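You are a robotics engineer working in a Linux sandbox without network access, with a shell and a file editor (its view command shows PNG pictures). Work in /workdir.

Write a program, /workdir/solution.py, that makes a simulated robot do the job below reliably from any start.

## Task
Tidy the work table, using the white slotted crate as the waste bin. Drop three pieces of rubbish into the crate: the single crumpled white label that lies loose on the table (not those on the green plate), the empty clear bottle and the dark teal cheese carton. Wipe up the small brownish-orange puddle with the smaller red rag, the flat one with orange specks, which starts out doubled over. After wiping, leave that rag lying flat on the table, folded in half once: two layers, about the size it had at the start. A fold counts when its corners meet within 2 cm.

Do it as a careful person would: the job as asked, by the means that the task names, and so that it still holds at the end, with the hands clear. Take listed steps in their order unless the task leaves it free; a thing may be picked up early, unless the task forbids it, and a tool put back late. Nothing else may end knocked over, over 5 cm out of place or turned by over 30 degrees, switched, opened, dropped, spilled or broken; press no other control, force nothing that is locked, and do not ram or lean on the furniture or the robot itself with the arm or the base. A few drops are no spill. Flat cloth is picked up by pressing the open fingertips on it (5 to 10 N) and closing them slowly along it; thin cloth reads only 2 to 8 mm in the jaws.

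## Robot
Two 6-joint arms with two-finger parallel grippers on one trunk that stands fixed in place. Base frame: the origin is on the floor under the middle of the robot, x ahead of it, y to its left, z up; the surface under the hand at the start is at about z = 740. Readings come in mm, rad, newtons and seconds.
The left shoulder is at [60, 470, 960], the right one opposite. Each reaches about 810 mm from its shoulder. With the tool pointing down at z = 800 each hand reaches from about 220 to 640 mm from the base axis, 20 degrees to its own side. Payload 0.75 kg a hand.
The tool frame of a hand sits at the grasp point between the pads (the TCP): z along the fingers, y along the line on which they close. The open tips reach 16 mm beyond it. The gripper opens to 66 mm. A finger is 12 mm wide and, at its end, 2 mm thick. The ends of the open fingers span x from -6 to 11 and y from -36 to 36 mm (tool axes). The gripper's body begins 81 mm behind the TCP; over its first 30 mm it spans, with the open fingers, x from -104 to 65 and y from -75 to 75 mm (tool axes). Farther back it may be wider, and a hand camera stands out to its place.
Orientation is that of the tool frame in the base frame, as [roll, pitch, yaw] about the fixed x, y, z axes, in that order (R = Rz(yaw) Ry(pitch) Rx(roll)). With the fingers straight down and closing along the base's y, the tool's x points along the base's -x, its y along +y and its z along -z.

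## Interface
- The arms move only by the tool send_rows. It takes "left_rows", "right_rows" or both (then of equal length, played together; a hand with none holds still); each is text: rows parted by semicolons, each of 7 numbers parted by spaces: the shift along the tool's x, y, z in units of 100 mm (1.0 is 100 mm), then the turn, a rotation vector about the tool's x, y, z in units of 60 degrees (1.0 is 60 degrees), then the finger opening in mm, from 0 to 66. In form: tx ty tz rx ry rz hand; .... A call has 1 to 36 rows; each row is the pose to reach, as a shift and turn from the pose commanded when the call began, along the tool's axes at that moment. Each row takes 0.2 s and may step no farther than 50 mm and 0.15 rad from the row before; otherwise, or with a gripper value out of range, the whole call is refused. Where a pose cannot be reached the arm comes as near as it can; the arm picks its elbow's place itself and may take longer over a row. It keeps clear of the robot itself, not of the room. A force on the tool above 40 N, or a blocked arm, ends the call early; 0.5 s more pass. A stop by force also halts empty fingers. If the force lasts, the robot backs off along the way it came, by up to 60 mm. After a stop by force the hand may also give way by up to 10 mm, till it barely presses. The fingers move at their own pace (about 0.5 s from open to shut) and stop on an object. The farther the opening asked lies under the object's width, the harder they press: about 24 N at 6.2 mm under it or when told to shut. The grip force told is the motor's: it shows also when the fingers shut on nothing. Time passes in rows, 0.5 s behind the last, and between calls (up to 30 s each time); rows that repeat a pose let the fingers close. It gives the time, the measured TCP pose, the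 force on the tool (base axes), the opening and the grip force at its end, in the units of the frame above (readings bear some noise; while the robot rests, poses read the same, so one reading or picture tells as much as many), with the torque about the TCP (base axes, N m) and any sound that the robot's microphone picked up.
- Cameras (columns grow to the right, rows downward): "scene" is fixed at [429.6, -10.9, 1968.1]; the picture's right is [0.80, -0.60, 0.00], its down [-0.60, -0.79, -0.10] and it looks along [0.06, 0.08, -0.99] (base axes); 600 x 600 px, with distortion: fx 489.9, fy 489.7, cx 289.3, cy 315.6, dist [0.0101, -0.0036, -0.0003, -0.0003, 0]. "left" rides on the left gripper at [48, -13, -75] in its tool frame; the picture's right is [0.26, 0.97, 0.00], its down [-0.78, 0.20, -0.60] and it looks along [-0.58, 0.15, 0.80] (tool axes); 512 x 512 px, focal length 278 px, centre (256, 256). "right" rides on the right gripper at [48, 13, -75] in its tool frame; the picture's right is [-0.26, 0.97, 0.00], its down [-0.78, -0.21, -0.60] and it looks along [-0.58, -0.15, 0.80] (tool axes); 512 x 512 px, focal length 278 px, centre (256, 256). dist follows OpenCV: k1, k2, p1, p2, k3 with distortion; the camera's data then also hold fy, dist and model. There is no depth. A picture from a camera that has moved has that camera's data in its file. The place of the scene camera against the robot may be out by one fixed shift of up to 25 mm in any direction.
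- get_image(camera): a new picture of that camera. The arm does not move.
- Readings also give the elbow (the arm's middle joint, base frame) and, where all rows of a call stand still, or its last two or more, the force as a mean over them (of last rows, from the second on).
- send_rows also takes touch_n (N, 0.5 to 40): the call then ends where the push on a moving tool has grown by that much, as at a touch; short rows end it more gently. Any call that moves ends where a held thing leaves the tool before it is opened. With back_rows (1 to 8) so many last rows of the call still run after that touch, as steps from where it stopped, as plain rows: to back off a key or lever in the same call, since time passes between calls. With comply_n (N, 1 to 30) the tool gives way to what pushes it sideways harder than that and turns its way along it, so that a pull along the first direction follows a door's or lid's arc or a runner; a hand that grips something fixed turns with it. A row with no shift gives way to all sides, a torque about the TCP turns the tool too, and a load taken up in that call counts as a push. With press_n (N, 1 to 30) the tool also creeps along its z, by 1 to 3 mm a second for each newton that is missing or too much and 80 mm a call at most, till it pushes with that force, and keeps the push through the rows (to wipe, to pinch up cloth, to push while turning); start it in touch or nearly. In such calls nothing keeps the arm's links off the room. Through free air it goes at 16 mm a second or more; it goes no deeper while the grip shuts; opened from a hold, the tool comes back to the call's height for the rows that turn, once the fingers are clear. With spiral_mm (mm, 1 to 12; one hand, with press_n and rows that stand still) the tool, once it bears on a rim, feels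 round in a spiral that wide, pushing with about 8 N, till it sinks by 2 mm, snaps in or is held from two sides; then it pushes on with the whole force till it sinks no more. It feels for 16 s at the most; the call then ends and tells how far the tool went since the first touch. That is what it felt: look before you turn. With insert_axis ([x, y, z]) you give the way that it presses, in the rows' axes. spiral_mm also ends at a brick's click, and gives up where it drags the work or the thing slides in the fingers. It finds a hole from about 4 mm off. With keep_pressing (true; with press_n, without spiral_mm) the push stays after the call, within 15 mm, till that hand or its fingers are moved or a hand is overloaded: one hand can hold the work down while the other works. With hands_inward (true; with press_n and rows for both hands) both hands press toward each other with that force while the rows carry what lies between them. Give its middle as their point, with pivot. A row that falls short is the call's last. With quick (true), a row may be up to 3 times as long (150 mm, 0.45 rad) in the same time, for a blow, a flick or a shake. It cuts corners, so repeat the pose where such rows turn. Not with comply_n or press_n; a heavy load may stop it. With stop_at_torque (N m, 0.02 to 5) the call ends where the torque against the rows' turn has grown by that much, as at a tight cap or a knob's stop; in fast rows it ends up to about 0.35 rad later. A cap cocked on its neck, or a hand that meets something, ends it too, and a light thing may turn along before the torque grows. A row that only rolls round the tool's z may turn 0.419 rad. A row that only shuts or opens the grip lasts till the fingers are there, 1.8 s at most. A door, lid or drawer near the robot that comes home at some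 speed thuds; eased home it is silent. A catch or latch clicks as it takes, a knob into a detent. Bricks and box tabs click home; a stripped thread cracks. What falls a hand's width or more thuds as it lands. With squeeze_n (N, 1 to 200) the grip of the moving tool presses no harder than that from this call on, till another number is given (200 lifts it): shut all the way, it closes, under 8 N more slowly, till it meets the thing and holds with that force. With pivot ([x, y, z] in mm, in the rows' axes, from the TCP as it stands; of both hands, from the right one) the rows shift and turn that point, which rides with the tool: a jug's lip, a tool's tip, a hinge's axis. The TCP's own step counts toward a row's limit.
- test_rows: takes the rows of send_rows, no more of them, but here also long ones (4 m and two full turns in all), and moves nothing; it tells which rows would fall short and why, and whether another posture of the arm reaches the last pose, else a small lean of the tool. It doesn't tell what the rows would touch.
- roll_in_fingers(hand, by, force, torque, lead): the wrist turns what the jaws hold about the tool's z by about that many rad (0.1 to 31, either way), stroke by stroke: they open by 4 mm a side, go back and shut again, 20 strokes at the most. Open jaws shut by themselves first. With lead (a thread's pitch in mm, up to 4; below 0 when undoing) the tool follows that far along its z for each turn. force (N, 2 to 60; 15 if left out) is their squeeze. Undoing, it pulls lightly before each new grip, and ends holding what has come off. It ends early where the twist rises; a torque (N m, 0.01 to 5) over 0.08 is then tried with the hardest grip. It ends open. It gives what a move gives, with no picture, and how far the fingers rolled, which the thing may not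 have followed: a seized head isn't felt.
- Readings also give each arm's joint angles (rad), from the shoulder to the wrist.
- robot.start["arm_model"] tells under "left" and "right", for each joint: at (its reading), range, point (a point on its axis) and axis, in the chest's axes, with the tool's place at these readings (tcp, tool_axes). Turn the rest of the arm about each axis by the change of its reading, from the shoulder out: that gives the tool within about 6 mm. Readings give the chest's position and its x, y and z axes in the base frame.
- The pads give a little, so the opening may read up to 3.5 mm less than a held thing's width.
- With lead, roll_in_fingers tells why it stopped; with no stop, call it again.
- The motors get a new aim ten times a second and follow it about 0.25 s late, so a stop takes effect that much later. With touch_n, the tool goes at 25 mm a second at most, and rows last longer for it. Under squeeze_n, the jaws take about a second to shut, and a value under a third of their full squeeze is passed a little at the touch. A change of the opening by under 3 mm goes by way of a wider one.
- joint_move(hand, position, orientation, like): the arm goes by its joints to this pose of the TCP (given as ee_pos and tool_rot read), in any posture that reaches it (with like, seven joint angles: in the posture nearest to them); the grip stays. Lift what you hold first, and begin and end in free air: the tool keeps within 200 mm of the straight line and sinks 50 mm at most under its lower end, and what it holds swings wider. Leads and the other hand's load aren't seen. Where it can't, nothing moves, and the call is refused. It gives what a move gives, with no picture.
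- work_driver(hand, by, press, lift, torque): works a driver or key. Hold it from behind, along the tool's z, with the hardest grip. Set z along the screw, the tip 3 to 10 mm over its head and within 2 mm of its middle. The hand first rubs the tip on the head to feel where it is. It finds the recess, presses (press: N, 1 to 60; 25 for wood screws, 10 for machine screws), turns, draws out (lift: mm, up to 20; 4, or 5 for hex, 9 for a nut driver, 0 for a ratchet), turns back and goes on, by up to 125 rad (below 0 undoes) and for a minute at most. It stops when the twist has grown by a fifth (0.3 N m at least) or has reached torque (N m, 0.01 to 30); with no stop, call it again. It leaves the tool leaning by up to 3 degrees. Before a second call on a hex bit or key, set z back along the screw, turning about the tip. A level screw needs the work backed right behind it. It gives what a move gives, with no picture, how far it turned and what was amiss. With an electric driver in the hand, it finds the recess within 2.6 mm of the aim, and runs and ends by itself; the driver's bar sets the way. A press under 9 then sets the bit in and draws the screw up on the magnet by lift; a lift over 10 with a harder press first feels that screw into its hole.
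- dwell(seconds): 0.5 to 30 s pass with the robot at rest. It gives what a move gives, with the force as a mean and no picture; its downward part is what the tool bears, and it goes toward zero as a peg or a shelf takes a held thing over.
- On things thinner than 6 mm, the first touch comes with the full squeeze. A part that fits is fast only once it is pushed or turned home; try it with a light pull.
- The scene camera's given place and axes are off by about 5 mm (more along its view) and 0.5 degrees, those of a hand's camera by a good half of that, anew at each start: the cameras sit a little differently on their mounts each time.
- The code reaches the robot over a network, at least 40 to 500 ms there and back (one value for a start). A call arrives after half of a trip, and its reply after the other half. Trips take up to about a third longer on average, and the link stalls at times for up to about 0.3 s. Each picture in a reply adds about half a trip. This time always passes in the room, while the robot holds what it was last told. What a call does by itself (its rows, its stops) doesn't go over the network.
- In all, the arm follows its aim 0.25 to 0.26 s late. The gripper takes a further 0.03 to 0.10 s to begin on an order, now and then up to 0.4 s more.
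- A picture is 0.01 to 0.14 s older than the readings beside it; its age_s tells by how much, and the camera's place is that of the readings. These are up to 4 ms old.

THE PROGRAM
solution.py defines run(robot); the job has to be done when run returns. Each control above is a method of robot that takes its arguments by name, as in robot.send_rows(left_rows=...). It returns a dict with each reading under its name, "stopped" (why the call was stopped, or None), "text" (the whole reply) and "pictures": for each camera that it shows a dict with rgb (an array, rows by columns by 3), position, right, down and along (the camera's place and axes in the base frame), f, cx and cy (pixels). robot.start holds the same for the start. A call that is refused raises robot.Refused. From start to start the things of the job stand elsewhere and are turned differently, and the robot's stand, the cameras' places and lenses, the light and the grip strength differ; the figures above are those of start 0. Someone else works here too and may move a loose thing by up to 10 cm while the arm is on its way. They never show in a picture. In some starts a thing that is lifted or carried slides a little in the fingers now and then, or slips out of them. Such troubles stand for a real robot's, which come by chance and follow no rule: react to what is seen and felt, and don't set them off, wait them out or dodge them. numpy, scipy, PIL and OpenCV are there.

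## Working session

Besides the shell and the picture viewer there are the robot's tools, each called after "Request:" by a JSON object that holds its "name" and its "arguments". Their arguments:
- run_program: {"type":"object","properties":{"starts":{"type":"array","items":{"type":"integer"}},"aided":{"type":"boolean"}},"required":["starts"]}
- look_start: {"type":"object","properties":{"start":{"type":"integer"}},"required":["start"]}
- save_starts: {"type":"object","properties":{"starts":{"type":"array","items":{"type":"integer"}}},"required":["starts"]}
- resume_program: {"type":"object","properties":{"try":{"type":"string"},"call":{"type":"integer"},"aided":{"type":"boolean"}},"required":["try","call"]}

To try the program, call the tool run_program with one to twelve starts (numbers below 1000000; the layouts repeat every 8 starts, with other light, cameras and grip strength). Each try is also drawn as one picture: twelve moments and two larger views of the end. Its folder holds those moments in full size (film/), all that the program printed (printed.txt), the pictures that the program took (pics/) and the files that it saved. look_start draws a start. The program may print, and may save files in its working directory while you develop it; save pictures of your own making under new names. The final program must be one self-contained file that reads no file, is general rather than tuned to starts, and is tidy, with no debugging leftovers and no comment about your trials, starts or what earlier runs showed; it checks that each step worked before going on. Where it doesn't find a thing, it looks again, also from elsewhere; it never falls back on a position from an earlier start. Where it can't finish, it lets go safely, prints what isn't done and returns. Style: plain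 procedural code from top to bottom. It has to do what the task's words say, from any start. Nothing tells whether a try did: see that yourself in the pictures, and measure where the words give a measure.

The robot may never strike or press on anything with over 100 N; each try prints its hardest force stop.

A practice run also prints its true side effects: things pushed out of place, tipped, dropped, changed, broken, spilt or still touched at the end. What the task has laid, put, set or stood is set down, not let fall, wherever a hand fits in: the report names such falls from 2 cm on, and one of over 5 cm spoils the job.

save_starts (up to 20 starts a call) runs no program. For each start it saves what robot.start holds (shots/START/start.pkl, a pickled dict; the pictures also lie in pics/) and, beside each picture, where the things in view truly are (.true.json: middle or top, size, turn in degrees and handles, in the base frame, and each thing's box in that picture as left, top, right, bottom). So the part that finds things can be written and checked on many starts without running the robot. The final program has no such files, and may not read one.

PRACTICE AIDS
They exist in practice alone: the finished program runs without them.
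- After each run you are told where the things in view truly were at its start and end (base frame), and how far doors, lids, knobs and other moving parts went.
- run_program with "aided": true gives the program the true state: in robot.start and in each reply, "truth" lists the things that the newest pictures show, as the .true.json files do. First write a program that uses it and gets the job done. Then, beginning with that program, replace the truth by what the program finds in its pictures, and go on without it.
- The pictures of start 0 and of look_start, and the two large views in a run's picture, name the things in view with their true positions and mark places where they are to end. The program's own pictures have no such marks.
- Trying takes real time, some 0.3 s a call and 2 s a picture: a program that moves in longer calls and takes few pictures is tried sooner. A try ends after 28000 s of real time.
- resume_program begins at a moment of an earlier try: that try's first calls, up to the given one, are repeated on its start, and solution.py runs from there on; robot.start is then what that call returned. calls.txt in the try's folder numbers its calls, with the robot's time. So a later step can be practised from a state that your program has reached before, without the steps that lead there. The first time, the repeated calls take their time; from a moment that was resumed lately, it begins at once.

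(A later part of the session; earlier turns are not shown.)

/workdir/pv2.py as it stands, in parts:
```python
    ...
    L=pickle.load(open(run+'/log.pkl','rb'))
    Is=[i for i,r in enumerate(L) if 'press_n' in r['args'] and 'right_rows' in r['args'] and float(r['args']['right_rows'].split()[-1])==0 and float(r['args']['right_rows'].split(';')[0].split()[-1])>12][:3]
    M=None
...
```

Request:
{"name": "run_program", "arguments": {"starts": [33,34,36,37,38,39,40,43], "aided": true}}

```text
start 33: the program ran to its end; ended at 680 s after 373 calls; force stops 0; side effects: none; picture: runs/030_start33/film.png
truly, at the start (base frame, mm): crumpled label middle [360.0, 250.0, 742.0], its own corners [[342.0, 270.0, 740.0], [338.0, 233.0, 742.0], [378.0, 230.0, 742.0], [382.0, 266.0, 740.0]], 100% lying open; slotted crate middle [785.0, 295.0, 812.0], turned -91.0 degrees; empty bottle middle [426.0, 203.0, 817.0], turned -29.0 degrees; cheese carton middle [320.0, 150.0, 757.0], turned -90.0 degrees; small rag middle [380.0, 30.0, 742.0], its own corners [[278.0, 26.0, 740.0], [300.0, 30.0, 743.0], [465.0, -14.0, 744.0], [446.0, -42.0, 740.0]], 69% lying open; white work table top [587.0, -34.0, 740.0], turned -90.0 degrees; bottle cap middle [426.0, 203.0, 888.0], turned -29.0 degrees; glue cap middle [461.0, -221.0, 753.0], turned -57.0 degrees; paper label middle [526.0, -125.0, 750.0], its own corners [[505.0, -142.0, 756.0], [510.0, -103.0, 756.0], [548.0, -107.0, 746.0], [543.0, -147.0, 745.0]], 100% lying open; paper label middle [542.0, -92.0, 751.0], its own corners [[557.0, -115.0, 745.0], [565.0, -76.0, 748.0], [528.0, -70.0, 762.0], [518.0, -107.0, 753.0]], 100% lying open; paper label middle [540.0, -102.0, 751.0], its own corners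 [[516.0, -91.0, 761.0], [552.0, -76.0, 752.0], [566.0, -113.0, 746.0], [528.0, -127.0, 749.0]], 100% lying open; paper label middle [537.0, -156.0, 748.0], its own corners [[516.0, -138.0, 753.0], [520.0, -178.0, 753.0], [559.0, -174.0, 746.0], [554.0, -134.0, 743.0]], 100% lying open; paper label middle [545.0, -169.0, 748.0], its own corners [[521.0, -154.0, 751.0], [531.0, -193.0, 753.0], [569.0, -183.0, 746.0], [559.0, -144.0, 745.0]], 100% lying open; paper label middle [554.0, -143.0, 745.0], its own corners [[566.0, -169.0, 744.0], [529.0, -155.0, 750.0], [543.0, -118.0, 746.0], [580.0, -132.0, 743.0]], 100% lying open; paper label middle [565.0, -113.0, 745.0], its own corners [[575.0, -139.0, 744.0], [591.0, -102.0, 744.0], [554.0, -87.0, 749.0], [539.0, -124.0, 748.0]], 100% lying open; paper label middle [581.0, -65.0, 750.0], its own corners [[608.0, -57.0, 750.0], [573.0, -39.0, 759.0], [554.0, -73.0, 751.0], [589.0, -91.0, 743.0]], 100% lying open
truly, at the end (base frame, mm): crumpled label middle [781.0, 283.0, 750.0], its own corners [[805.0, 277.0, 745.0], [782.0, 293.0, 750.0], [776.0, 284.0, 759.0], [766.0, 271.0, 745.0]], 59% lying open; slotted crate middle [785.0, 294.0, 812.0], turned -91.0 degrees; empty bottle middle [646.0, 363.0, 822.0], turned -3.0 degrees; cheese carton middle [682.0, 195.0, 762.0], turned 9.0 degrees; small rag middle [335.0, -197.0, 742.0], its own corners [[237.0, -177.0, 740.0], [256.0, -191.0, 742.0], [410.0, -262.0, 743.0], [382.0, -276.0, 740.0]], 63% lying open; white work table top [587.0, -34.0, 740.0], turned -90.0 degrees; large rag middle [320.0, -470.0, 751.0], its own corners [[279.0, -373.0, 740.0], [336.0, -566.0, 740.0], [389.0, -546.0, 740.0], [337.0, -371.0, 740.0]], 43% lying open; paper strip middle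 [551.0, -381.0, 740.0], its own corners [[562.0, -374.0, 741.0], [522.0, -384.0, 740.0], [524.0, -391.0, 740.0], [578.0, -381.0, 741.0]], 100% lying open; bottle cap middle [646.0, 363.0, 893.0], turned -3.0 degrees; glue cap middle [461.0, -221.0, 753.0], turned -57.0 degrees
Not done: folding the rag: the corners of the rag are 23 and 28 mm apart
TRUE [ 23.   5.  20. -24.] = [24. 31.] top 754 open 0.63 calls 374 cpu 64

start 34: the program ran to its end; ended at 454 s after 272 calls; force stops 0; side effects: spoilt label on the floor; picture: runs/030_start34/film.png
truly, at the start (base frame, mm): crumpled label middle [360.0, 250.0, 742.0], its own corners [[342.0, 270.0, 740.0], [338.0, 234.0, 742.0], [378.0, 230.0, 742.0], [382.0, 266.0, 740.0]], 100% lying open; slotted crate middle [751.0, 270.0, 812.0], turned 91.0 degrees; empty bottle middle [428.0, 197.0, 817.0], turned -171.0 degrees; cheese carton middle [320.0, 150.0, 757.0], turned -90.0 degrees; small rag middle [380.0, 30.0, 742.0], its own corners [[278.0, 26.0, 740.0], [300.0, 30.0, 743.0], [465.0, -14.0, 744.0], [446.0, -42.0, 740.0]], 69% lying open; white work table top [588.0, -33.0, 740.0], turned -90.0 degrees; bottle cap middle [428.0, 197.0, 888.0], turned -171.0 degrees; glue cap middle [461.0, -221.0, 753.0], turned -56.0 degrees; paper label middle [526.0, -125.0, 750.0], its own corners [[505.0, -142.0, 756.0], [510.0, -102.0, 756.0], [548.0, -107.0, 746.0], [543.0, -147.0, 745.0]], 100% lying open; paper label middle [542.0, -91.0, 751.0], its own corners [[557.0, -115.0, 745.0], [565.0, -76.0, 748.0], [528.0, -69.0, 762.0], [518.0, -107.0, 753.0]], 100% lying open; paper label middle [540.0, -101.0, 751.0], its own corners [[516.0, -91.0, 761.0], [552.0, -76.0, 752.0],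 [566.0, -112.0, 746.0], [528.0, -127.0, 749.0]], 100% lying open; paper label middle [537.0, -156.0, 748.0], its own corners [[516.0, -138.0, 753.0], [520.0, -178.0, 753.0], [559.0, -173.0, 746.0], [554.0, -134.0, 743.0]], 100% lying open; paper label middle [545.0, -168.0, 748.0], its own corners [[521.0, -154.0, 751.0], [531.0, -192.0, 753.0], [569.0, -183.0, 746.0], [559.0, -144.0, 745.0]], 100% lying open; paper label middle [554.0, -143.0, 745.0], its own corners [[566.0, -169.0, 744.0], [529.0, -155.0, 750.0], [543.0, -117.0, 746.0], [580.0, -132.0, 743.0]], 100% lying open; paper label middle [565.0, -113.0, 745.0], its own corners [[575.0, -139.0, 744.0], [591.0, -102.0, 744.0], [554.0, -87.0, 749.0], [539.0, -124.0, 748.0]], 100% lying open; paper label middle [567.0, -119.0, 746.0], its own corners [[545.0, -137.0, 746.0], [585.0, -141.0, 744.0], [589.0, -101.0, 745.0], [549.0, -98.0, 749.0]], 100% lying open
truly, at the end (base frame, mm): slotted crate middle [751.0, 270.0, 812.0], turned 91.0 degrees; empty bottle middle [612.0, 305.0, 822.0], turned 174.0 degrees; cheese carton middle [768.0, 255.0, 762.0], turned -24.0 degrees; small rag middle [318.0, -175.0, 743.0], its own corners [[221.0, -180.0, 740.0], [233.0, -177.0, 743.0], [391.0, -234.0, 744.0], [392.0, -234.0, 740.0]], 58% lying open; white work table top [588.0, -33.0, 740.0], turned -90.0 degrees; large rag middle [320.0, -470.0, 751.0], its own corners [[279.0, -373.0, 740.0], [336.0, -566.0, 740.0], [389.0, -545.0, 740.0], [337.0, -370.0, 740.0]], 43% lying open; bottle cap middle [612.0, 305.0, 893.0], turned 174.0 degrees; paper strip middle [551.0, -381.0, 740.0], its own corners [[562.0, -374.0, 741.0], [522.0, -384.0, 740.0], [524.0, -390.0, 740.0], [578.0, -381.0, 741.0]], 100% lying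 open; glue cap middle [461.0, -221.0, 753.0], turned -56.0 degrees
Not done: binning the label: the label is neither on the table nor to be seen in the crate
TRUE [12. -4. -1.  0.] = [13.  4.] top 759 open 0.58 calls 273 cpu 39

start 36: the program ran to its end; ended at 474 s after 258 calls; force stops 0; side effects: none; picture: runs/030_start36/film.png
truly, at the start (base frame, mm): crumpled label middle [360.0, 350.0, 742.0], its own corners [[342.0, 370.0, 740.0], [338.0, 334.0, 742.0], [378.0, 330.0, 742.0], [382.0, 366.0, 740.0]], 100% lying open; slotted crate middle [716.0, 372.0, 812.0], turned -90.0 degrees; empty bottle middle [411.0, 251.0, 817.0], turned 167.0 degrees; cheese carton middle [320.0, 250.0, 757.0], turned -90.0 degrees; small rag middle [380.0, 130.0, 742.0], its own corners [[278.0, 126.0, 740.0], [300.0, 130.0, 743.0], [465.0, 86.0, 744.0], [446.0, 58.0, 740.0]], 69% lying open; white work table top [588.0, 67.0, 740.0], turned -90.0 degrees; bottle cap middle [411.0, 251.0, 888.0], turned 167.0 degrees; large rag middle [320.0, -370.0, 751.0], its own corners [[279.0, -273.0, 740.0], [336.0, -466.0, 740.0], [389.0, -445.0, 740.0], [337.0, -270.0, 740.0]], 43% lying open; paper strip middle [551.0, -281.0, 740.0], its own corners [[562.0, -274.0, 741.0], [522.0, -284.0, 740.0], [524.0, -290.0, 740.0], [578.0, -281.0, 741.0]], 100% lying open; label sheet middle [701.0, -394.0, 741.0], its own corners [[560.0, -267.0, 740.0], [530.0, -475.0, 740.0], [840.0, -520.0, 746.0], [870.0, -313.0, 751.0]], 100% lying open; paper strip middle [706.0, -343.0, 741.0], its own corners [[593.0, -338.0, 741.0], [593.0, -341.0, 741.0], [815.0, -360.0, 744.0], [767.0, -340.0, 741.0]], 100% lying open
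truly, at the end (base frame, mm): crumpled label middle [642.0, 353.0, 750.0], its own corners [[629.0, 364.0, 746.0], [625.0, 355.0, 752.0], [643.0, 351.0, 763.0], [661.0, 345.0, 746.0]], 33% lying open; slotted crate middle [715.0, 368.0, 812.0], turned -90.0 degrees; empty bottle middle [689.0, 430.0, 769.0], turned -87.0 degrees; cheese carton middle [764.0, 299.0, 762.0], turned -26.0 degrees; small rag middle [326.0, -101.0, 743.0], its own corners [[230.0, -114.0, 740.0], [243.0, -130.0, 741.0], [414.0, -151.0, 742.0], [402.0, -144.0, 740.0]], 58% lying open; white work table top [588.0, 67.0, 740.0], turned -90.0 degrees; large rag middle [320.0, -370.0, 751.0], its own corners [[279.0, -273.0, 740.0], [336.0, -466.0, 740.0], [389.0, -445.0, 740.0], [337.0, -270.0, 740.0]], 43% lying open; bottle cap middle [618.0, 426.0, 769.0], turned -87.0 degrees
TRUE [13. 16. 12.  7.] = [21. 14.] top 754 open 0.58 calls 259 cpu 41

start 37: the program ran to its end; ended at 549 s after 318 calls; force stops 7, the hardest at 44 N; side effects: none; picture: runs/030_start37/film.png
truly, at the start (base frame, mm): crumpled label middle [360.0, 200.0, 742.0], its own corners [[342.0, 220.0, 740.0], [338.0, 183.0, 742.0], [378.0, 180.0, 742.0], [382.0, 216.0, 740.0]], 100% lying open; slotted crate middle [708.0, 359.0, 812.0], turned -61.0 degrees; empty bottle middle [521.0, 8.0, 817.0], turned 78.0 degrees; cheese carton middle [320.0, 100.0, 757.0], turned -90.0 degrees; small rag middle [380.0, -20.0, 742.0], its own corners [[278.0, -24.0, 740.0], [300.0, -20.0, 743.0], [465.0, -64.0, 744.0], [446.0, -92.0, 740.0]], 69% lying open; white work table top [587.0, -84.0, 740.0], turned -90.0 degrees; bottle cap middle [521.0, 8.0, 888.0], turned 78.0 degrees;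 glue cap middle [461.0, -271.0, 753.0], turned -57.0 degrees; paper label middle [526.0, -175.0, 750.0], its own corners [[505.0, -192.0, 756.0], [510.0, -153.0, 756.0], [548.0, -157.0, 746.0], [543.0, -197.0, 745.0]], 100% lying open; paper label middle [542.0, -142.0, 751.0], its own corners [[557.0, -165.0, 745.0], [565.0, -126.0, 748.0], [528.0, -120.0, 762.0], [518.0, -157.0, 753.0]], 100% lying open; paper label middle [540.0, -152.0, 751.0], its own corners [[516.0, -141.0, 761.0], [552.0, -126.0, 752.0], [566.0, -163.0, 746.0], [528.0, -177.0, 749.0]], 100% lying open; paper label middle [537.0, -206.0, 748.0], its own corners [[516.0, -188.0, 753.0], [520.0, -228.0, 753.0], [559.0, -224.0, 746.0], [554.0, -184.0, 743.0]], 100% lying open; paper label middle [545.0, -219.0, 748.0], its own corners [[521.0, -204.0, 751.0], [531.0, -243.0, 753.0], [569.0, -233.0, 746.0], [559.0, -194.0, 745.0]], 100% lying open; paper label middle [554.0, -193.0, 745.0], its own corners [[566.0, -219.0, 744.0], [529.0, -205.0, 750.0], [543.0, -168.0, 746.0], [580.0, -182.0, 743.0]], 100% lying open; paper label middle [565.0, -163.0, 745.0], its own corners [[575.0, -189.0, 744.0], [591.0, -152.0, 744.0], [554.0, -137.0, 749.0], [539.0, -174.0, 748.0]], 100% lying open; paper label middle [567.0, -169.0, 746.0], its own corners [[545.0, -187.0, 746.0], [585.0, -191.0, 744.0], [589.0, -151.0, 745.0], [549.0, -148.0, 749.0]], 100% lying open
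truly, at the end (base frame, mm): slotted crate middle [710.0, 368.0, 812.0], turned -62.0 degrees; empty bottle middle [747.0, 442.0, 822.0], turned 121.0 degrees; cheese carton middle [647.0, 347.0, 764.0], turned 178.0 degrees; small rag middle [327.0, -241.0, 742.0], its own corners [[228.0, -233.0, 740.0], [245.0, -234.0, 742.0], [401.0, -304.0, 744.0], [383.0, -316.0, 740.0]], 63% lying open; white work table top [587.0, -84.0, 740.0], turned -90.0 degrees; large rag middle [320.0, -520.0, 751.0], its own corners [[279.0, -423.0, 740.0], [336.0, -616.0, 740.0], [389.0, -596.0, 740.0], [337.0, -421.0, 740.0]], 43% lying open; paper strip middle [551.0, -431.0, 740.0], its own corners [[562.0, -424.0, 741.0], [522.0, -434.0, 740.0], [524.0, -441.0, 740.0], [578.0, -431.0, 741.0]], 100% lying open; glue cap middle [461.0, -271.0, 753.0], turned -57.0 degrees
TRUE [ 17.  -4.  14. -17.] = [17. 22.] top 752 open 0.63 calls 319 cpu 52

start 38: the program ran to its end; ended at 427 s after 233 calls; force stops 0; side effects: none; picture: runs/030_start38/film.png
truly, at the start (base frame, mm): crumpled label middle [360.0, 250.0, 742.0], its own corners [[342.0, 270.0, 740.0], [338.0, 233.0, 742.0], [378.0, 230.0, 742.0], [382.0, 266.0, 740.0]], 100% lying open; slotted crate middle [762.0, 375.0, 812.0], turned 119.0 degrees; empty bottle middle [436.0, 212.0, 817.0], turned 24.0 degrees; cheese carton middle [320.0, 150.0, 757.0], turned -90.0 degrees; small rag middle [380.0, 30.0, 742.0], its own corners [[278.0, 26.0, 740.0], [300.0, 30.0, 743.0], [465.0, -14.0, 744.0], [446.0, -42.0, 740.0]], 69% lying open; white work table top [587.0, -34.0, 740.0], turned -90.0 degrees; bottle cap middle [436.0, 212.0, 888.0], turned 24.0 degrees; paper label middle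 [526.0, -125.0, 750.0], its own corners [[505.0, -142.0, 756.0], [510.0, -103.0, 756.0], [548.0, -107.0, 746.0], [543.0, -147.0, 745.0]], 100% lying open; paper label middle [542.0, -92.0, 751.0], its own corners [[557.0, -115.0, 745.0], [565.0, -76.0, 748.0], [528.0, -70.0, 762.0], [518.0, -107.0, 753.0]], 100% lying open; paper label middle [540.0, -102.0, 751.0], its own corners [[516.0, -91.0, 761.0], [552.0, -76.0, 752.0], [566.0, -113.0, 746.0], [528.0, -127.0, 749.0]], 100% lying open; glue cap middle [461.0, -221.0, 753.0], turned -57.0 degrees; paper label middle [537.0, -156.0, 748.0], its own corners [[516.0, -138.0, 753.0], [520.0, -178.0, 753.0], [559.0, -174.0, 746.0], [554.0, -134.0, 743.0]], 100% lying open; paper label middle [581.0, -65.0, 750.0], its own corners [[608.0, -57.0, 750.0], [573.0, -39.0, 759.0], [554.0, -73.0, 751.0], [589.0, -91.0, 743.0]], 100% lying open; paper label middle [565.0, -113.0, 745.0], its own corners [[575.0, -139.0, 744.0], [591.0, -102.0, 744.0], [554.0, -87.0, 749.0], [539.0, -124.0, 748.0]], 100% lying open; paper label middle [554.0, -143.0, 745.0], its own corners [[566.0, -169.0, 744.0], [529.0, -155.0, 750.0], [543.0, -118.0, 746.0], [580.0, -132.0, 743.0]], 100% lying open; bottle cap middle [690.0, -14.0, 888.0], turned -94.0 degrees
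truly, at the end (base frame, mm): crumpled label middle [770.0, 301.0, 750.0], its own corners [[792.0, 294.0, 746.0], [762.0, 290.0, 745.0], [769.0, 320.0, 745.0], [759.0, 298.0, 748.0]], 46% lying open; slotted crate middle [762.0, 374.0, 812.0], turned 119.0 degrees; empty bottle middle [626.0, 371.0, 822.0], turned 75.0 degrees; cheese carton middle [670.0, 339.0, 762.0], turned 64.0 degrees; small rag middle [333.0, -190.0, 744.0], its own corners [[237.0, -169.0, 740.0], [248.0, -177.0, 743.0], [402.0, -258.0, 743.0], [386.0, -266.0, 740.0]], 57% lying open; white work table top [587.0, -34.0, 740.0], turned -90.0 degrees; large rag middle [320.0, -470.0, 751.0], its own corners [[279.0, -373.0, 740.0], [336.0, -566.0, 740.0], [389.0, -546.0, 740.0], [337.0, -371.0, 740.0]], 43% lying open; bottle cap middle [626.0, 371.0, 893.0], turned 75.0 degrees; paper strip middle [551.0, -381.0, 740.0], its own corners [[562.0, -374.0, 741.0], [522.0, -384.0, 740.0], [524.0, -391.0, 740.0], [578.0, -381.0, 741.0]], 100% lying open; glue cap middle [461.0, -221.0, 753.0], turned -57.0 degrees
TRUE [ 13.   3.  12. -13.] = [14. 18.] top 766 open 0.57 calls 234 cpu 40

start 39: the program ran to its end; ended at 453 s after 261 calls; force stops 0; side effects: none; picture: runs/030_start39/film.png
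truly, at the start (base frame, mm): crumpled label middle [360.0, 200.0, 742.0], its own corners [[342.0, 220.0, 740.0], [338.0, 184.0, 742.0], [378.0, 180.0, 742.0], [382.0, 216.0, 740.0]], 100% lying open; slotted crate middle [760.0, 337.0, 812.0], turned -150.0 degrees; empty bottle middle [445.0, 132.0, 817.0], turned 116.0 degrees; cheese carton middle [320.0, 100.0, 757.0], turned -90.0 degrees; small rag middle [380.0, -20.0, 742.0], its own corners [[278.0, -24.0, 740.0], [300.0, -20.0, 743.0], [465.0, -64.0, 744.0], [446.0, -92.0, 740.0]], 69% lying open; white work table top [588.0, -83.0, 740.0], turned -90.0 degrees; bottle cap middle [445.0, 132.0, 888.0], turned 116.0 degrees; glue cap middle [461.0, -271.0, 753.0], turned -56.0 degrees; paper label middle [526.0, -175.0, 750.0], its own corners [[505.0, -192.0, 756.0], [510.0, -152.0, 756.0], [548.0, -157.0, 746.0], [543.0, -197.0, 745.0]], 100% lying open; paper label middle [542.0, -141.0, 751.0], its own corners [[557.0, -165.0, 745.0], [565.0, -126.0, 748.0], [528.0, -119.0, 762.0], [518.0, -157.0, 753.0]], 100% lying open; paper label middle [540.0, -151.0, 751.0], its own corners [[516.0, -141.0, 761.0], [552.0, -126.0, 752.0], [566.0, -162.0, 746.0], [528.0, -177.0, 749.0]], 100% lying open; paper label middle [537.0, -206.0, 748.0], its own corners [[516.0, -188.0, 753.0], [520.0, -228.0, 753.0], [559.0, -223.0, 746.0], [554.0, -184.0, 743.0]], 100% lying open; paper label middle [545.0, -218.0, 748.0], its own corners [[521.0, -204.0, 751.0], [531.0, -242.0, 753.0], [569.0, -233.0, 746.0], [559.0, -194.0, 745.0]], 100% lying open; paper label middle [554.0, -193.0, 745.0], its own corners [[566.0, -219.0, 744.0], [529.0, -205.0, 750.0], [543.0, -167.0, 746.0], [580.0, -182.0, 743.0]], 100% lying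 open; paper label middle [581.0, -115.0, 750.0], its own corners [[608.0, -107.0, 750.0], [573.0, -89.0, 759.0], [554.0, -123.0, 751.0], [589.0, -141.0, 743.0]], 100% lying open; paper label middle [567.0, -169.0, 746.0], its own corners [[545.0, -187.0, 746.0], [585.0, -191.0, 744.0], [589.0, -151.0, 745.0], [549.0, -148.0, 749.0]], 100% lying open
truly, at the end (base frame, mm): crumpled label middle [781.0, 374.0, 750.0], its own corners [[805.0, 372.0, 746.0], [777.0, 394.0, 751.0], [781.0, 377.0, 760.0], [768.0, 360.0, 745.0]], 62% lying open; slotted crate middle [760.0, 336.0, 812.0], turned -150.0 degrees; empty bottle middle [662.0, 413.0, 822.0], turned 153.0 degrees; cheese carton middle [759.0, 231.0, 762.0], turned -16.0 degrees; small rag middle [324.0, -243.0, 744.0], its own corners [[229.0, -260.0, 740.0], [246.0, -254.0, 743.0], [399.0, -301.0, 744.0], [398.0, -296.0, 740.0]], 57% lying open; white work table top [588.0, -83.0, 740.0], turned -90.0 degrees; large rag middle [320.0, -520.0, 751.0], its own corners [[279.0, -423.0, 740.0], [336.0, -616.0, 740.0], [389.0, -595.0, 740.0], [337.0, -420.0, 740.0]], 43% lying open; paper strip middle [551.0, -431.0, 740.0], its own corners [[562.0, -424.0, 741.0], [522.0, -434.0, 740.0], [524.0, -440.0, 740.0], [578.0, -431.0, 741.0]], 100% lying open; bottle cap middle [662.0, 413.0, 893.0], turned 153.0 degrees; glue cap middle [461.0, -271.0, 753.0], turned -56.0 degrees
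TRUE [17. -6.  1.  5.] = [18.  6.] top 756 open 0.57 calls 262 cpu 43

start 40: the program ran to its end; ended at 296 s after 157 calls; force stops 0; side effects: none; picture: runs/030_start40/film.png
truly, at the start (base frame, mm): crumpled label middle [360.0, 200.0, 742.0], its own corners [[342.0, 220.0, 740.0], [338.0, 183.0, 742.0], [378.0, 180.0, 742.0], [382.0, 216.0, 740.0]], 100% lying open; slotted crate middle [785.0, 331.0, 812.0], turned -6.0 degrees; empty bottle middle [432.0, 248.0, 817.0], turned -44.0 degrees; cheese carton middle [320.0, 100.0, 757.0], turned -90.0 degrees; small rag middle [380.0, -20.0, 742.0], its own corners [[278.0, -24.0, 740.0], [300.0, -20.0, 743.0], [465.0, -64.0, 744.0], [446.0, -92.0, 740.0]], 69% lying open; white work table top [587.0, -84.0, 740.0], turned -90.0 degrees; bottle cap middle [432.0, 248.0, 888.0], turned -44.0 degrees; glue cap middle [461.0, -271.0, 753.0], turned -57.0 degrees; paper label middle [526.0, -175.0, 750.0], its own corners [[505.0, -192.0, 756.0], [510.0, -153.0, 756.0], [548.0, -157.0, 746.0], [543.0, -197.0, 745.0]], 100% lying open; paper label middle [542.0, -142.0, 751.0], its own corners [[557.0, -165.0, 745.0], [565.0, -126.0, 748.0], [528.0, -120.0, 762.0], [518.0, -157.0, 753.0]], 100% lying open; paper label middle [540.0, -152.0, 751.0], its own corners [[516.0, -141.0, 761.0], [552.0, -126.0, 752.0], [566.0, -163.0, 746.0], [528.0, -177.0, 749.0]], 100% lying open; paper label middle [537.0, -206.0, 748.0], its own corners [[516.0, -188.0, 753.0], [520.0, -228.0, 753.0], [559.0, -224.0, 746.0], [554.0, -184.0, 743.0]], 100% lying open; paper label middle [545.0, -219.0, 748.0], its own corners [[521.0, -204.0, 751.0], [531.0, -243.0, 753.0], [569.0, -233.0, 746.0],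 [559.0, -194.0, 745.0]], 100% lying open; paper label middle [554.0, -193.0, 745.0], its own corners [[566.0, -219.0, 744.0], [529.0, -205.0, 750.0], [543.0, -168.0, 746.0], [580.0, -182.0, 743.0]], 100% lying open; paper label middle [565.0, -163.0, 745.0], its own corners [[575.0, -189.0, 744.0], [591.0, -152.0, 744.0], [554.0, -137.0, 749.0], [539.0, -174.0, 748.0]], 100% lying open; paper label middle [581.0, -115.0, 750.0], its own corners [[608.0, -107.0, 750.0], [573.0, -89.0, 759.0], [554.0, -123.0, 751.0], [589.0, -141.0, 743.0]], 100% lying open
truly, at the end (base frame, mm): crumpled label middle [754.0, 392.0, 749.0], its own corners [[771.0, 387.0, 749.0], [770.0, 400.0, 751.0], [741.0, 398.0, 758.0], [736.0, 380.0, 747.0]], 51% lying open; slotted crate middle [785.0, 331.0, 812.0], turned -6.0 degrees; empty bottle middle [726.0, 231.0, 769.0], turned -110.0 degrees; cheese carton middle [750.0, 488.0, 762.0], turned 8.0 degrees; small rag middle [328.0, -222.0, 744.0], its own corners [[230.0, -224.0, 741.0], [242.0, -221.0, 742.0], [404.0, -278.0, 744.0], [394.0, -288.0, 740.0]], 60% lying open; white work table top [587.0, -84.0, 740.0], turned -90.0 degrees; large rag middle [320.0, -520.0, 751.0], its own corners [[279.0, -423.0, 740.0], [336.0, -616.0, 740.0], [389.0, -596.0, 740.0], [337.0, -421.0, 740.0]], 43% lying open; paper strip middle [551.0, -431.0, 740.0], its own corners [[562.0, -424.0, 741.0], [522.0, -434.0, 740.0], [524.0, -441.0, 740.0], [578.0, -431.0, 741.0]], 100% lying open; glue cap middle [461.0, -271.0, 753.0], turned -57.0 degrees
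TRUE [ 11.  -5.   8. -12.] = [12. 15.] top 763 open 0.6 calls 158 cpu 25

start 43: the program ran to its end; ended at 608 s after 327 calls; force stops 0; side effects: none; picture: runs/030_start43/film.png
truly, at the start (base frame, mm): crumpled label middle [360.0, 200.0, 742.0], its own corners [[342.0, 220.0, 740.0], [338.0, 183.0, 742.0], [378.0, 180.0, 742.0], [382.0, 216.0, 740.0]], 100% lying open; slotted crate middle [751.0, 328.0, 812.0], turned -99.0 degrees; empty bottle middle [443.0, 228.0, 817.0], turned -32.0 degrees; cheese carton middle [320.0, 100.0, 757.0], turned -90.0 degrees; small rag middle [380.0, -20.0, 742.0], its own corners [[278.0, -24.0, 740.0], [300.0, -20.0, 743.0], [465.0, -64.0, 744.0], [446.0, -92.0, 740.0]], 69% lying open; white work table top [587.0, -84.0, 740.0], turned -90.0 degrees; bottle cap middle [443.0, 228.0, 888.0], turned -32.0 degrees; paper label middle [526.0, -175.0, 750.0], its own corners [[505.0, -192.0, 756.0], [510.0, -153.0, 756.0], [548.0, -157.0, 746.0], [543.0, -197.0, 745.0]], 100% lying open; paper label middle [542.0, -142.0, 751.0], its own corners [[557.0, -165.0, 745.0], [565.0, -126.0, 748.0], [528.0, -120.0, 762.0], [518.0, -157.0, 753.0]], 100% lying open; paper label middle [540.0, -152.0, 751.0], its own corners [[516.0, -141.0, 761.0], [552.0, -126.0, 752.0], [566.0, -163.0, 746.0], [528.0, -177.0, 749.0]], 100% lying open; glue cap middle [461.0, -271.0, 753.0], turned -57.0 degrees; paper label middle [537.0, -206.0, 748.0], its own corners [[516.0, -188.0, 753.0], [520.0, -228.0, 753.0], [559.0, -224.0, 746.0], [554.0, -184.0, 743.0]], 100% lying open; paper label middle [581.0, -115.0, 750.0], its own corners [[608.0, -107.0, 750.0], [573.0, -89.0, 759.0], [554.0, -123.0, 751.0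], [589.0, -141.0, 743.0]], 100% lying open; paper label middle [554.0, -193.0, 745.0], its own corners [[566.0, -219.0, 744.0], [529.0, -205.0, 750.0], [543.0, -168.0, 746.0], [580.0, -182.0, 743.0]], 100% lying open; paper label middle [545.0, -219.0, 748.0], its own corners [[521.0, -204.0, 751.0], [531.0, -243.0, 753.0], [569.0, -233.0, 746.0], [559.0, -194.0, 745.0]], 100% lying open; paper label middle [567.0, -169.0, 746.0], its own corners [[545.0, -187.0, 746.0], [585.0, -191.0, 744.0], [589.0, -151.0, 745.0], [549.0, -148.0, 749.0]], 100% lying open
truly, at the end (base frame, mm): crumpled label middle [682.0, 392.0, 754.0], its own corners [[686.0, 383.0, 745.0], [700.0, 393.0, 758.0], [682.0, 404.0, 748.0], [670.0, 391.0, 766.0]], 35% lying open; slotted crate middle [751.0, 328.0, 812.0], turned -99.0 degrees; empty bottle middle [600.0, 284.0, 822.0], turned -18.0 degrees; cheese carton middle [749.0, 248.0, 762.0], turned -23.0 degrees; small rag middle [340.0, -238.0, 742.0], its own corners [[244.0, -207.0, 740.0], [262.0, -217.0, 744.0], [401.0, -314.0, 743.0], [375.0, -324.0, 740.0]], 65% lying open; white work table top [587.0, -84.0, 740.0], turned -90.0 degrees; large rag middle [320.0, -520.0, 751.0], its own corners [[279.0, -423.0, 740.0], [336.0, -616.0, 740.0], [389.0, -596.0, 740.0], [337.0, -421.0, 740.0]], 43% lying open; paper strip middle [551.0, -431.0, 740.0], its own corners [[562.0, -424.0, 741.0], [522.0, -434.0, 740.0], [524.0, -441.0, 740.0], [578.0, -431.0, 741.0]], 100% lying open; bottle cap middle [600.0, 284.0, 893.0], turned -18.0 degrees; glue cap middle [461.0, -271.0, 753.0], turned -57.0 degrees
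Not done: folding the rag: the corners of the rag are 20 and 30 mm apart
TRUE [ 21.  -1.  17. -22.] = [21. 28.] top 751 open 0.65 calls 328 cpu 58
```

```bash
cd /workdir; for r in runs/030*; do echo $r; grep -h "shut(right\|pull_upper\|marks_now\|fold_marks" $r/note.txt | sed 's/shut(right) -> None at .*\] w/w/; s/pull_upper_layer(right) ->/L/; s/TRUE \[[^]]*\] =//; s/open.*//; s/marks_now() ->//; s/^\([0-9]*\) t[0-9]*/\1/' | awk '/seen/{sub(/\] .*/,"]"); print; next}{printf "%s | ",$0}'; done | cut -c1-150
```

```text
runs/030_start33
178 fold_marks() -> seen [23. 35.]
189 w 0.0 g 22.7 | 195 L 0  [21. 36.] top 751  | 197  seen [23. 34.]
208 w 0.0 g 24.3 | 214 L 0  [20. 39.] top 756  | 216  seen [20. 37.]
227 w 0.0 g 25.8 | 233 L 0  [21. 33.] top 757  | 235  seen [22. 34.]
246 w 0.0 g 25.6 | 252 L 0  [24. 34.] top 758  | 254  seen [23. 36.]
265 w 0.0 g 23.8 | 271 L 0  [25. 35.] top 755  | 273  seen [23. 35.]
284 w 0.0 g 26.1 | 290 L 0  [24. 36.] top 754  | 292  seen [23. 34.]
303 w 0.0 g 26.0 | 309 L 0  [24. 36.] top 754  | 311  seen [23. 37.]
322 w 0.0 g 25.6 | 328 L 0  [25. 28.] top 754  | 330  seen [22. 29.]
341 w 0.0 g 25.7 | 347 L 0  [23. 29.] top 754  | 349  seen [21. 28.]
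360 w 0.0 g 25.6 | 366 L 0  [24. 31.] top 754  | 368  seen [23. 28.]
runs/030_start34
170 fold_marks() -> seen [22. 39.]
201 w 1.8 g 0.1 | 207 L 0  [20. 30.] top 754  | 209  seen [20. 36.]
220 w 1.3 g 0.1 | 226 L 0  [19. 26.] top 755  | 228  seen [19. 32.]
241 w 0.0 g 25.4 | 247 L 0  [18. 16.] top 755  | 249  seen [19. 21.]
260 w 1.3 g 24.0 | 269 L 1  [13.  4.] top 759  | 271  seen [15.  2.]
runs/030_start36
152 fold_marks() -> seen [23. 38.]
164 w 0.0 g 25.7 | 170 L 0  [23. 39.] top 754  | 172  seen [23. 40.]
191 w 1.2 g 32.9 | 200 L 1  [12. 11.] top 757  | 202  seen [42.  2.]
212 w 1.1 g 0.1 | 218 L 0  [12. 11.] top 756  | 220  seen [41.  6.]
230 w 0.0 g 25.7 | 236 L 0  [19. 14.] top 754  | 238  seen [40.  8.]
249 w 1.5 g 0.0 | 255 L 0  [21. 14.] top 754  | 257  seen [8. 5.]
runs/030_start37
155 fold_marks() -> seen [22. 33.]
166 w 0.0 g 25.5 | 172 L 0  [21. 36.] top 751  | 174  seen [21. 36.]
185 w 0.0 g 26.1 | 191 L 0  [19. 35.] top 753  | 193  seen [19. 32.]
204 w 0.0 g 26.1 | 210 L 0  [20. 26.] top 754  | 212  seen [19. 24.]
225 w 0.0 g 25.7 | 231 L 0  [19. 20.] top 757  | 233  seen [18. 18.]
248 w 1.6 g 0.0 | 254 L 0  [19. 21.] top 754  | 256  seen [19. 21.]
267 w 1.3 g 32.9 | 277 L 1  [17. 22.] top 753  | 279  seen [18. 18.]
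290 w 0.0 g 25.5 | 296 L 0  [18. 24.] top 753  | 298  seen [17. 24.]
309 w 0.0 g 24.5 | 315 L 0  [17. 22.] top 752  | 317  seen [16. 17.]
runs/030_start38
130 fold_marks() -> seen [20. 37.]
141 w 1.5 g 0.1 | 147 L 0  [22. 36.] top 751  | 149  seen [20. 40.]
160 w 0.0 g 23.4 | 166 L 0  [22. 40.] top 752  | 168  seen [20. 40.]
179 w 1.4 g 0.0 | 185 L 0  [22. 36.] top 753  | 187  seen [20. 39.]
202 w 1.5 g 18.6 | 211 L 1  [14. 23.] top 767  | 213  seen [10. 24.]
224 w 0.0 g 23.5 | 230 L 0  [14. 18.] top 766  | 232  seen [10. 16.]
runs/030_start39
138 fold_marks() -> seen [23. 40.]
149 w 0.0 g 26.0 | 155 L 0  [21. 36.] top 752  | 157  seen [23. 40.]
168 w 0.0 g 26.1 | 174 L 0  [21. 40.] top 753  | 176  seen [21. 43.]
187 w 0.0 g 25.5 | 193 L 0  [21. 26.] top 756  | 195  seen [22. 30.]
206 w 1.8 g 0.1 | 212 L 0  [21. 20.] top 757  | 214  seen [21. 23.]
227 w 1.4 g 32.8 | 236 L 1  [19. 20.] top 756  | 238  seen [19. 24.]
249 w 0.7 g 25.2 | 258 L 1  [18.  6.] top 756  | 260  seen [18.  2.]
runs/030_start40
133 fold_marks() -> seen [21. 36.]
144 w 0.6 g 20.5 | 154 L 1  [12. 15.] top 763  | 156  seen [12. 16.]
runs/030_start43
132 fold_marks() -> seen [22. 37.]
143 w 0.0 g 20.9 | 149 L 0  [23. 37.] top 751  | 151  seen [23. 39.]
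162 w 1.6 g 0.0 | 168 L 0  [22. 40.] top 756  | 170  seen [21. 40.]
181 w 0.0 g 21.4 | 187 L 0  [23. 34.] top 752  | 189  seen [21. 34.]
200 w 0.0 g 21.3 | 206 L 0  [22. 28.] top 753  | 208  seen [20. 26.]
219 w 1.6 g 0.1 | 225 L 0  [22. 29.] top 752  | 227  seen [21. 32.]
238 w 1.4 g 0.1 | 244 L 0  [21. 30.] top 751  | 246  seen [22. 31.]
257 w 0.0 g 18.9 | 263 L 0  [21. 29.] top 751  | 265  seen [20. 33.]
276 w 0.0 g 20.8 | 282 L 0  [22. 28.] top 751  | 284  seen [21. 30.]
295 w 0.0 g 21.0 | 301 L 0  [22. 28.] top 751  | 303  seen [19. 31.]
314 w 0.0 g 21.0 | 320 L 0  [21. 28.] top 751  | 322  seen [20. 30.]
```

```bash
cd /workdir && sed -i "s/\[:3\]$/[:4]/; s/if 'press_n' in r\['args'\] and 'right_rows'/if 'press_n' in r['args'] and 'right_rows'/" pv2.py && sed -i 's/^        E=flap_edge.*$//; s/^        for p in cell(g,E.*$//; s/^        near=E.*$//; s/^        cv2.putText(im,.inset.*$//' pv2.py && python pv2.py runs/030*
```

```text
(no output)
```

View /workdir/v/a.png

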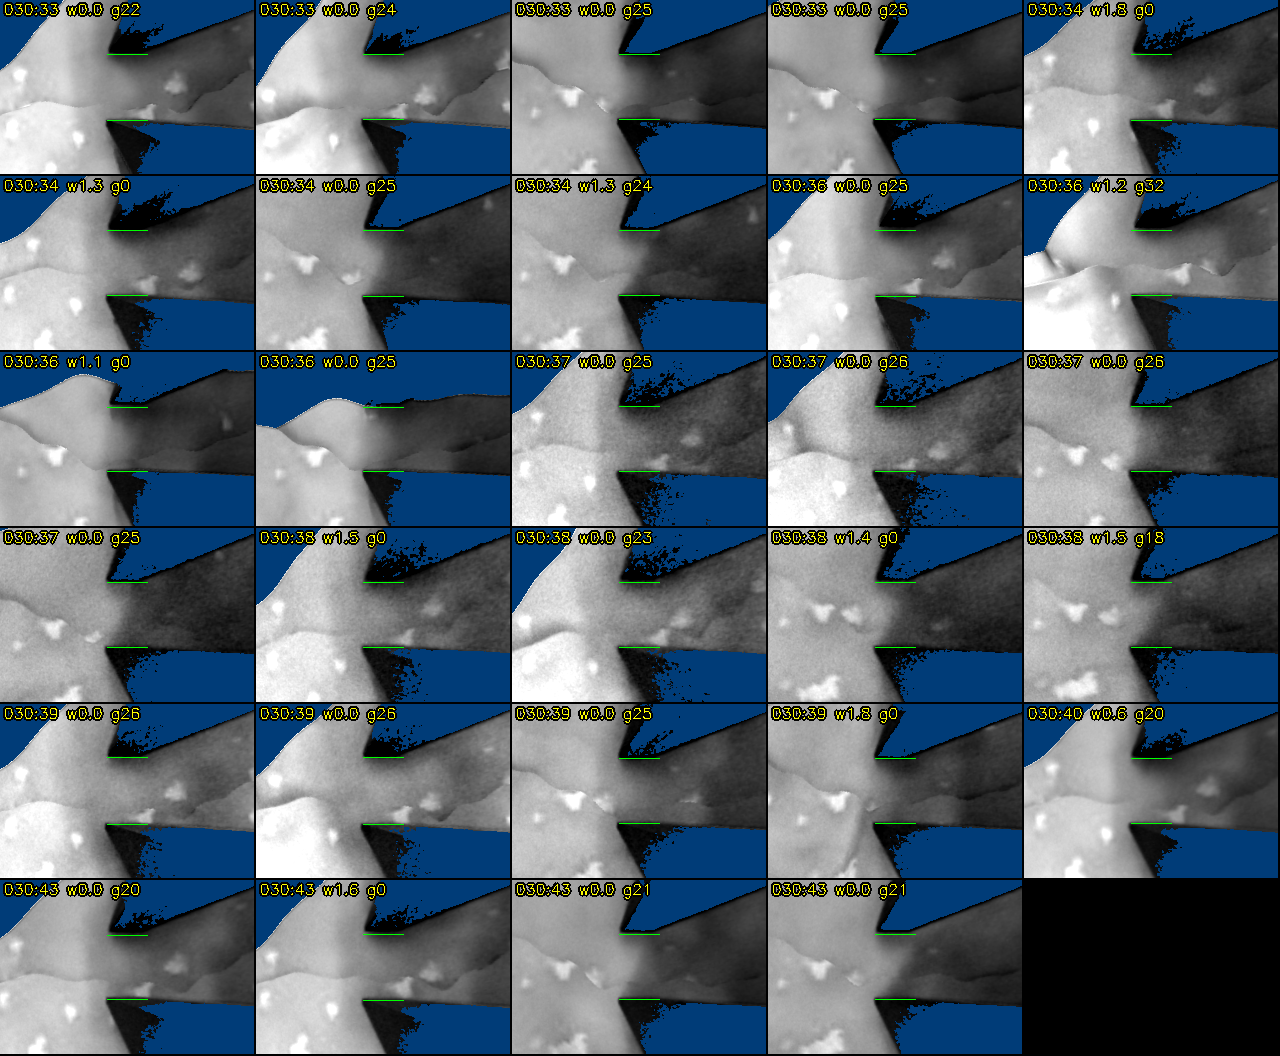

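```bash
cd /workdir; for r in runs/030*; do echo $r; sed -n '/find_label/,/find_bottle/p' $r/note.txt | grep "shut\|put_in\|gained\|!\|find_label" | cut -c1-120; done; cat tm.py tm2.py
```

```text
runs/030_start33
27 t47 seek(left find_label) -> {middle=[363.7 244.2] long=48.4 short=41.3 angle=177.4 z=743.0} [360 250 742]
37 t69 shut(left) -> None at [364.4 255.  756.6] w 0.7 g 32.6
50 t101 put_in_crate(left label) -> False [781 283 750]
52 t103 crate_has_gained() -> True 
76 t132 seek(left find_label) -> {middle=[459.9 186.7] long=43.4 short=13.1 angle=73.0 z=743.0} [781 283 750]
146 t246 seek(left find_label) -> None [781 283 750]
189 t319 shut(right) -> None at [ 315.9 -172.2  758.3] w 0.0 g 22.7
208 t356 shut(right) -> None at [ 319.7 -177.5  758.2] w 0.0 g 24.3
227 t392 shut(right) -> None at [ 344.3 -186.1  757.9] w 0.0 g 25.8
246 t430 shut(right) -> None at [ 343.9 -191.4  758.2] w 0.0 g 25.6
265 t467 shut(right) -> None at [ 291.1 -198.7  758. ] w 0.0 g 23.8
284 t504 shut(right) -> None at [ 292.3 -204.2  758.1] w 0.0 g 26.1
303 t542 shut(right) -> None at [ 374.3 -206.7  758. ] w 0.0 g 26.0
322 t580 shut(right) -> None at [ 371.5 -210.3  757.9] w 0.0 g 25.6
341 t617 shut(right) -> None at [ 392.6 -239.4  758. ] w 0.0 g 25.7
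360 t656 shut(right) -> None at [ 391.9 -244.   758. ] w 0.0 g 25.6
runs/030_start34
27 t43 seek(left find_label) -> {middle=[367.7 244.7] long=49.9 short=41.3 angle=171.9 z=743.0} [360 250 742]
38 t66 shut(left) -> None at [357.3 247.  753.7] w 0.0 g 26.5
56 t91 seek(left find_label) -> {middle=[462.7 183.2] long=39.1 short=12.9 angle=55.8 z=743.0} [486 185 958]
130 t210 seek(left find_label) -> None [-637 -224    4]
201 t318 shut(right) -> None at [ 308.5 -167.5  758.9] w 1.8 g 0.1
220 t358 shut(right) -> None at [ 305.9 -174.4  758.8] w 1.3 g 0.1
241 t396 shut(right) -> None at [ 333.  -180.2  758.8] w 0.0 g 25.4
260 t432 shut(right) -> None at [ 332.  -184.   759.1] w 1.3 g 24.0
runs/030_start36
27 t40 seek(left find_label) -> {middle=[363.  345.9] long=49.0 short=40.0 angle=180.0 z=743.0} [360 350 742]
38 t61 shut(left) -> None at [361.3 350.5 757.8] w 0.0 g 24.6
46 t75 seek(left find_label) -> {middle=[351.2 367.4] long=43.7 short=26.2 angle=60.8 z=743.0} [348 373 746]
59 t99 shut(left) -> None at [352.1 373.2 757.1] w 1.6 g 32.3
72 t129 put_in_crate(left label) -> True [642 353 750]
74 t131 crate_has_gained() -> True 
runs/030_start37
25 t44 seek(left find_label) -> {middle=[366.8 197.6] long=49.5 short=41.2 angle=171.3 z=743.0} [360 200 742]
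36 t68 shut(left) -> None at [363.4 188.8 756.2] w 6.5 g 5.0
  ! 49 stopped in row 9 (left hand): the force on the tool passed its limit at 40 N (the readings
  ! 51 stopped in row 7 (left hand): the force on the tool passed its limit at 40 N (the readings
51 t101 put_in_crate(left label) -> True [674 353 748]
  ! 52 stopped in row 3 (left hand): the force on the tool passed its limit at 40 N (the readings
54 t104 crate_has_gained() -> True 
runs/030_start38
27 t45 seek(left find_label) -> {middle=[362.6 247.9] long=49.7 short=40.9 angle=174.8 z=743.0} [360 250 742]
37 t70 shut(left) -> None at [368.1 252.  759.9] w 7.5 g 3.7
50 t102 put_in_crate(left label) -> True [770 301 750]
52 t104 crate_has_gained() -> True 
runs/030_start39
29 t45 seek(left find_label) -> {middle=[365.4 190.7] long=49.9 short=41.4 angle=175.9 z=743.0} [360 200 742]
41 t68 shut(left) -> None at [368.3 202.3 759.8] w 1.4 g 32.7
54 t98 put_in_crate(left label) -> True [781 374 750]
56 t100 crate_has_gained() -> True 
runs/030_start40
25 t48 seek(left find_label) -> {middle=[362.7 195.2] long=49.0 short=40.0 angle=180.0 z=743.0} [360 200 742]
36 t71 shut(left) -> None at [356.9 187.7 756.9] w 1.6 g 29.5
49 t104 put_in_crate(left label) -> True [754 392 749]
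51 t106 crate_has_gained() -> True 
runs/030_start43
27 t46 seek(left find_label) -> {middle=[363.9 191.5] long=48.0 short=40.0 angle=180.0 z=743.0} [360 200 742]
37 t66 shut(left) -> None at [356.4 184.7 756.2] w 1.6 g 22.9
50 t97 put_in_crate(left label) -> True [682 392 754]
52 t99 crate_has_gained() -> True 
# usage: tm.py run... -> test fold_marks / marks_now against the true corners
from off import *
def states(run):
    W=[(i,v,T,dict(STATE['right'])) for i,v,T in replay(run,'right') if v['tcp'][2]>900 and 'small rag' in T]
    c0=np.array(W[0][2]['small rag']['centre']); K=[]
    for i,v,T,arm in W:
        t=T['small rag']; c=np.array(t['own_corners'])
        if length(np.array(t['centre'])-c0)<100: continue
        STATE['right']=arm; r=find_rag(v,np.array(t['centre'][:2]),230)
        if not r: continue
        r=dict(r[0],view=v,i=i,true=c,top=t['top_z'],arm=arm)
        if K and abs(c-K[-1]['true']).max()<2.5: K[-1]=r
        else: K.append(r)
    return K
if __name__=='__main__':
  for run in sys.argv[1:]:
    K=states(run); first=K[0]
    for r in K:
        c=r['true']; STATE['right']=r['arm']
        if r is first: marks=now=fold_marks(r)
        else: now=marks_now(first,marks,r)
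        g=in_rag(first,now['over']-now['under']+first['origin']).ravel(); tg=in_rag(first,(c[[1,2]]-c[[0,3]])[:,:2]+first['origin']).ravel()
        print(run[5:],r['i'],'seen',g.round(),np.hypot(g[::2],g[1::2]).round(),'true',tg.round(),np.hypot(tg[::2],tg[1::2]).round())
# usage: tm2.py -> error statistics of marks_now on cached rag states (first three states of each run)
from tm import *
import os
def load(runs):
    D=pickle.load(open('rag_cache.pkl','rb')) if os.path.exists('rag_cache.pkl') else {}
    n=len(D)
    for r in runs:
        if r not in D:
            try: D[r]=states(r)[:3]
            except Exception as e: D[r]=[]
    if len(D)>n: pickle.dump(D,open('rag_cache.pkl','wb'))
    return D
if __name__=='__main__':
  D=load(sorted(glob.glob('runs/02[1-9]_*')+glob.glob('runs/03[0-9]_*'))); shot(0); E=[]
  for run,K in D.items():
    if len(K)<2: continue
    first=K[0]; STATE['right']=first['arm']; marks=fold_marks(first)
    for r in K[1:]:
        c=r['true']; STATE['right']=r['arm']; now=marks_now(first,marks,r)
        g=in_rag(first,now['over']-now['under']+first['origin']).ravel(); tg=in_rag(first,(c[[1,2]]-c[[0,3]])[:,:2]+first['origin']).ravel()
        E.append(g-tg)
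        if len(sys.argv)>1: print(run[5:],r['i'],'err',(g-tg).round(),'seen',np.hypot(g[::2],g[1::2]).round(),'true',np.hypot(tg[::2],tg[1::2]).round())
  E=np.array(E); print(len(E),'mean',E.mean(0),'sd',E.std(0),'max',abs(E).max(0))
```

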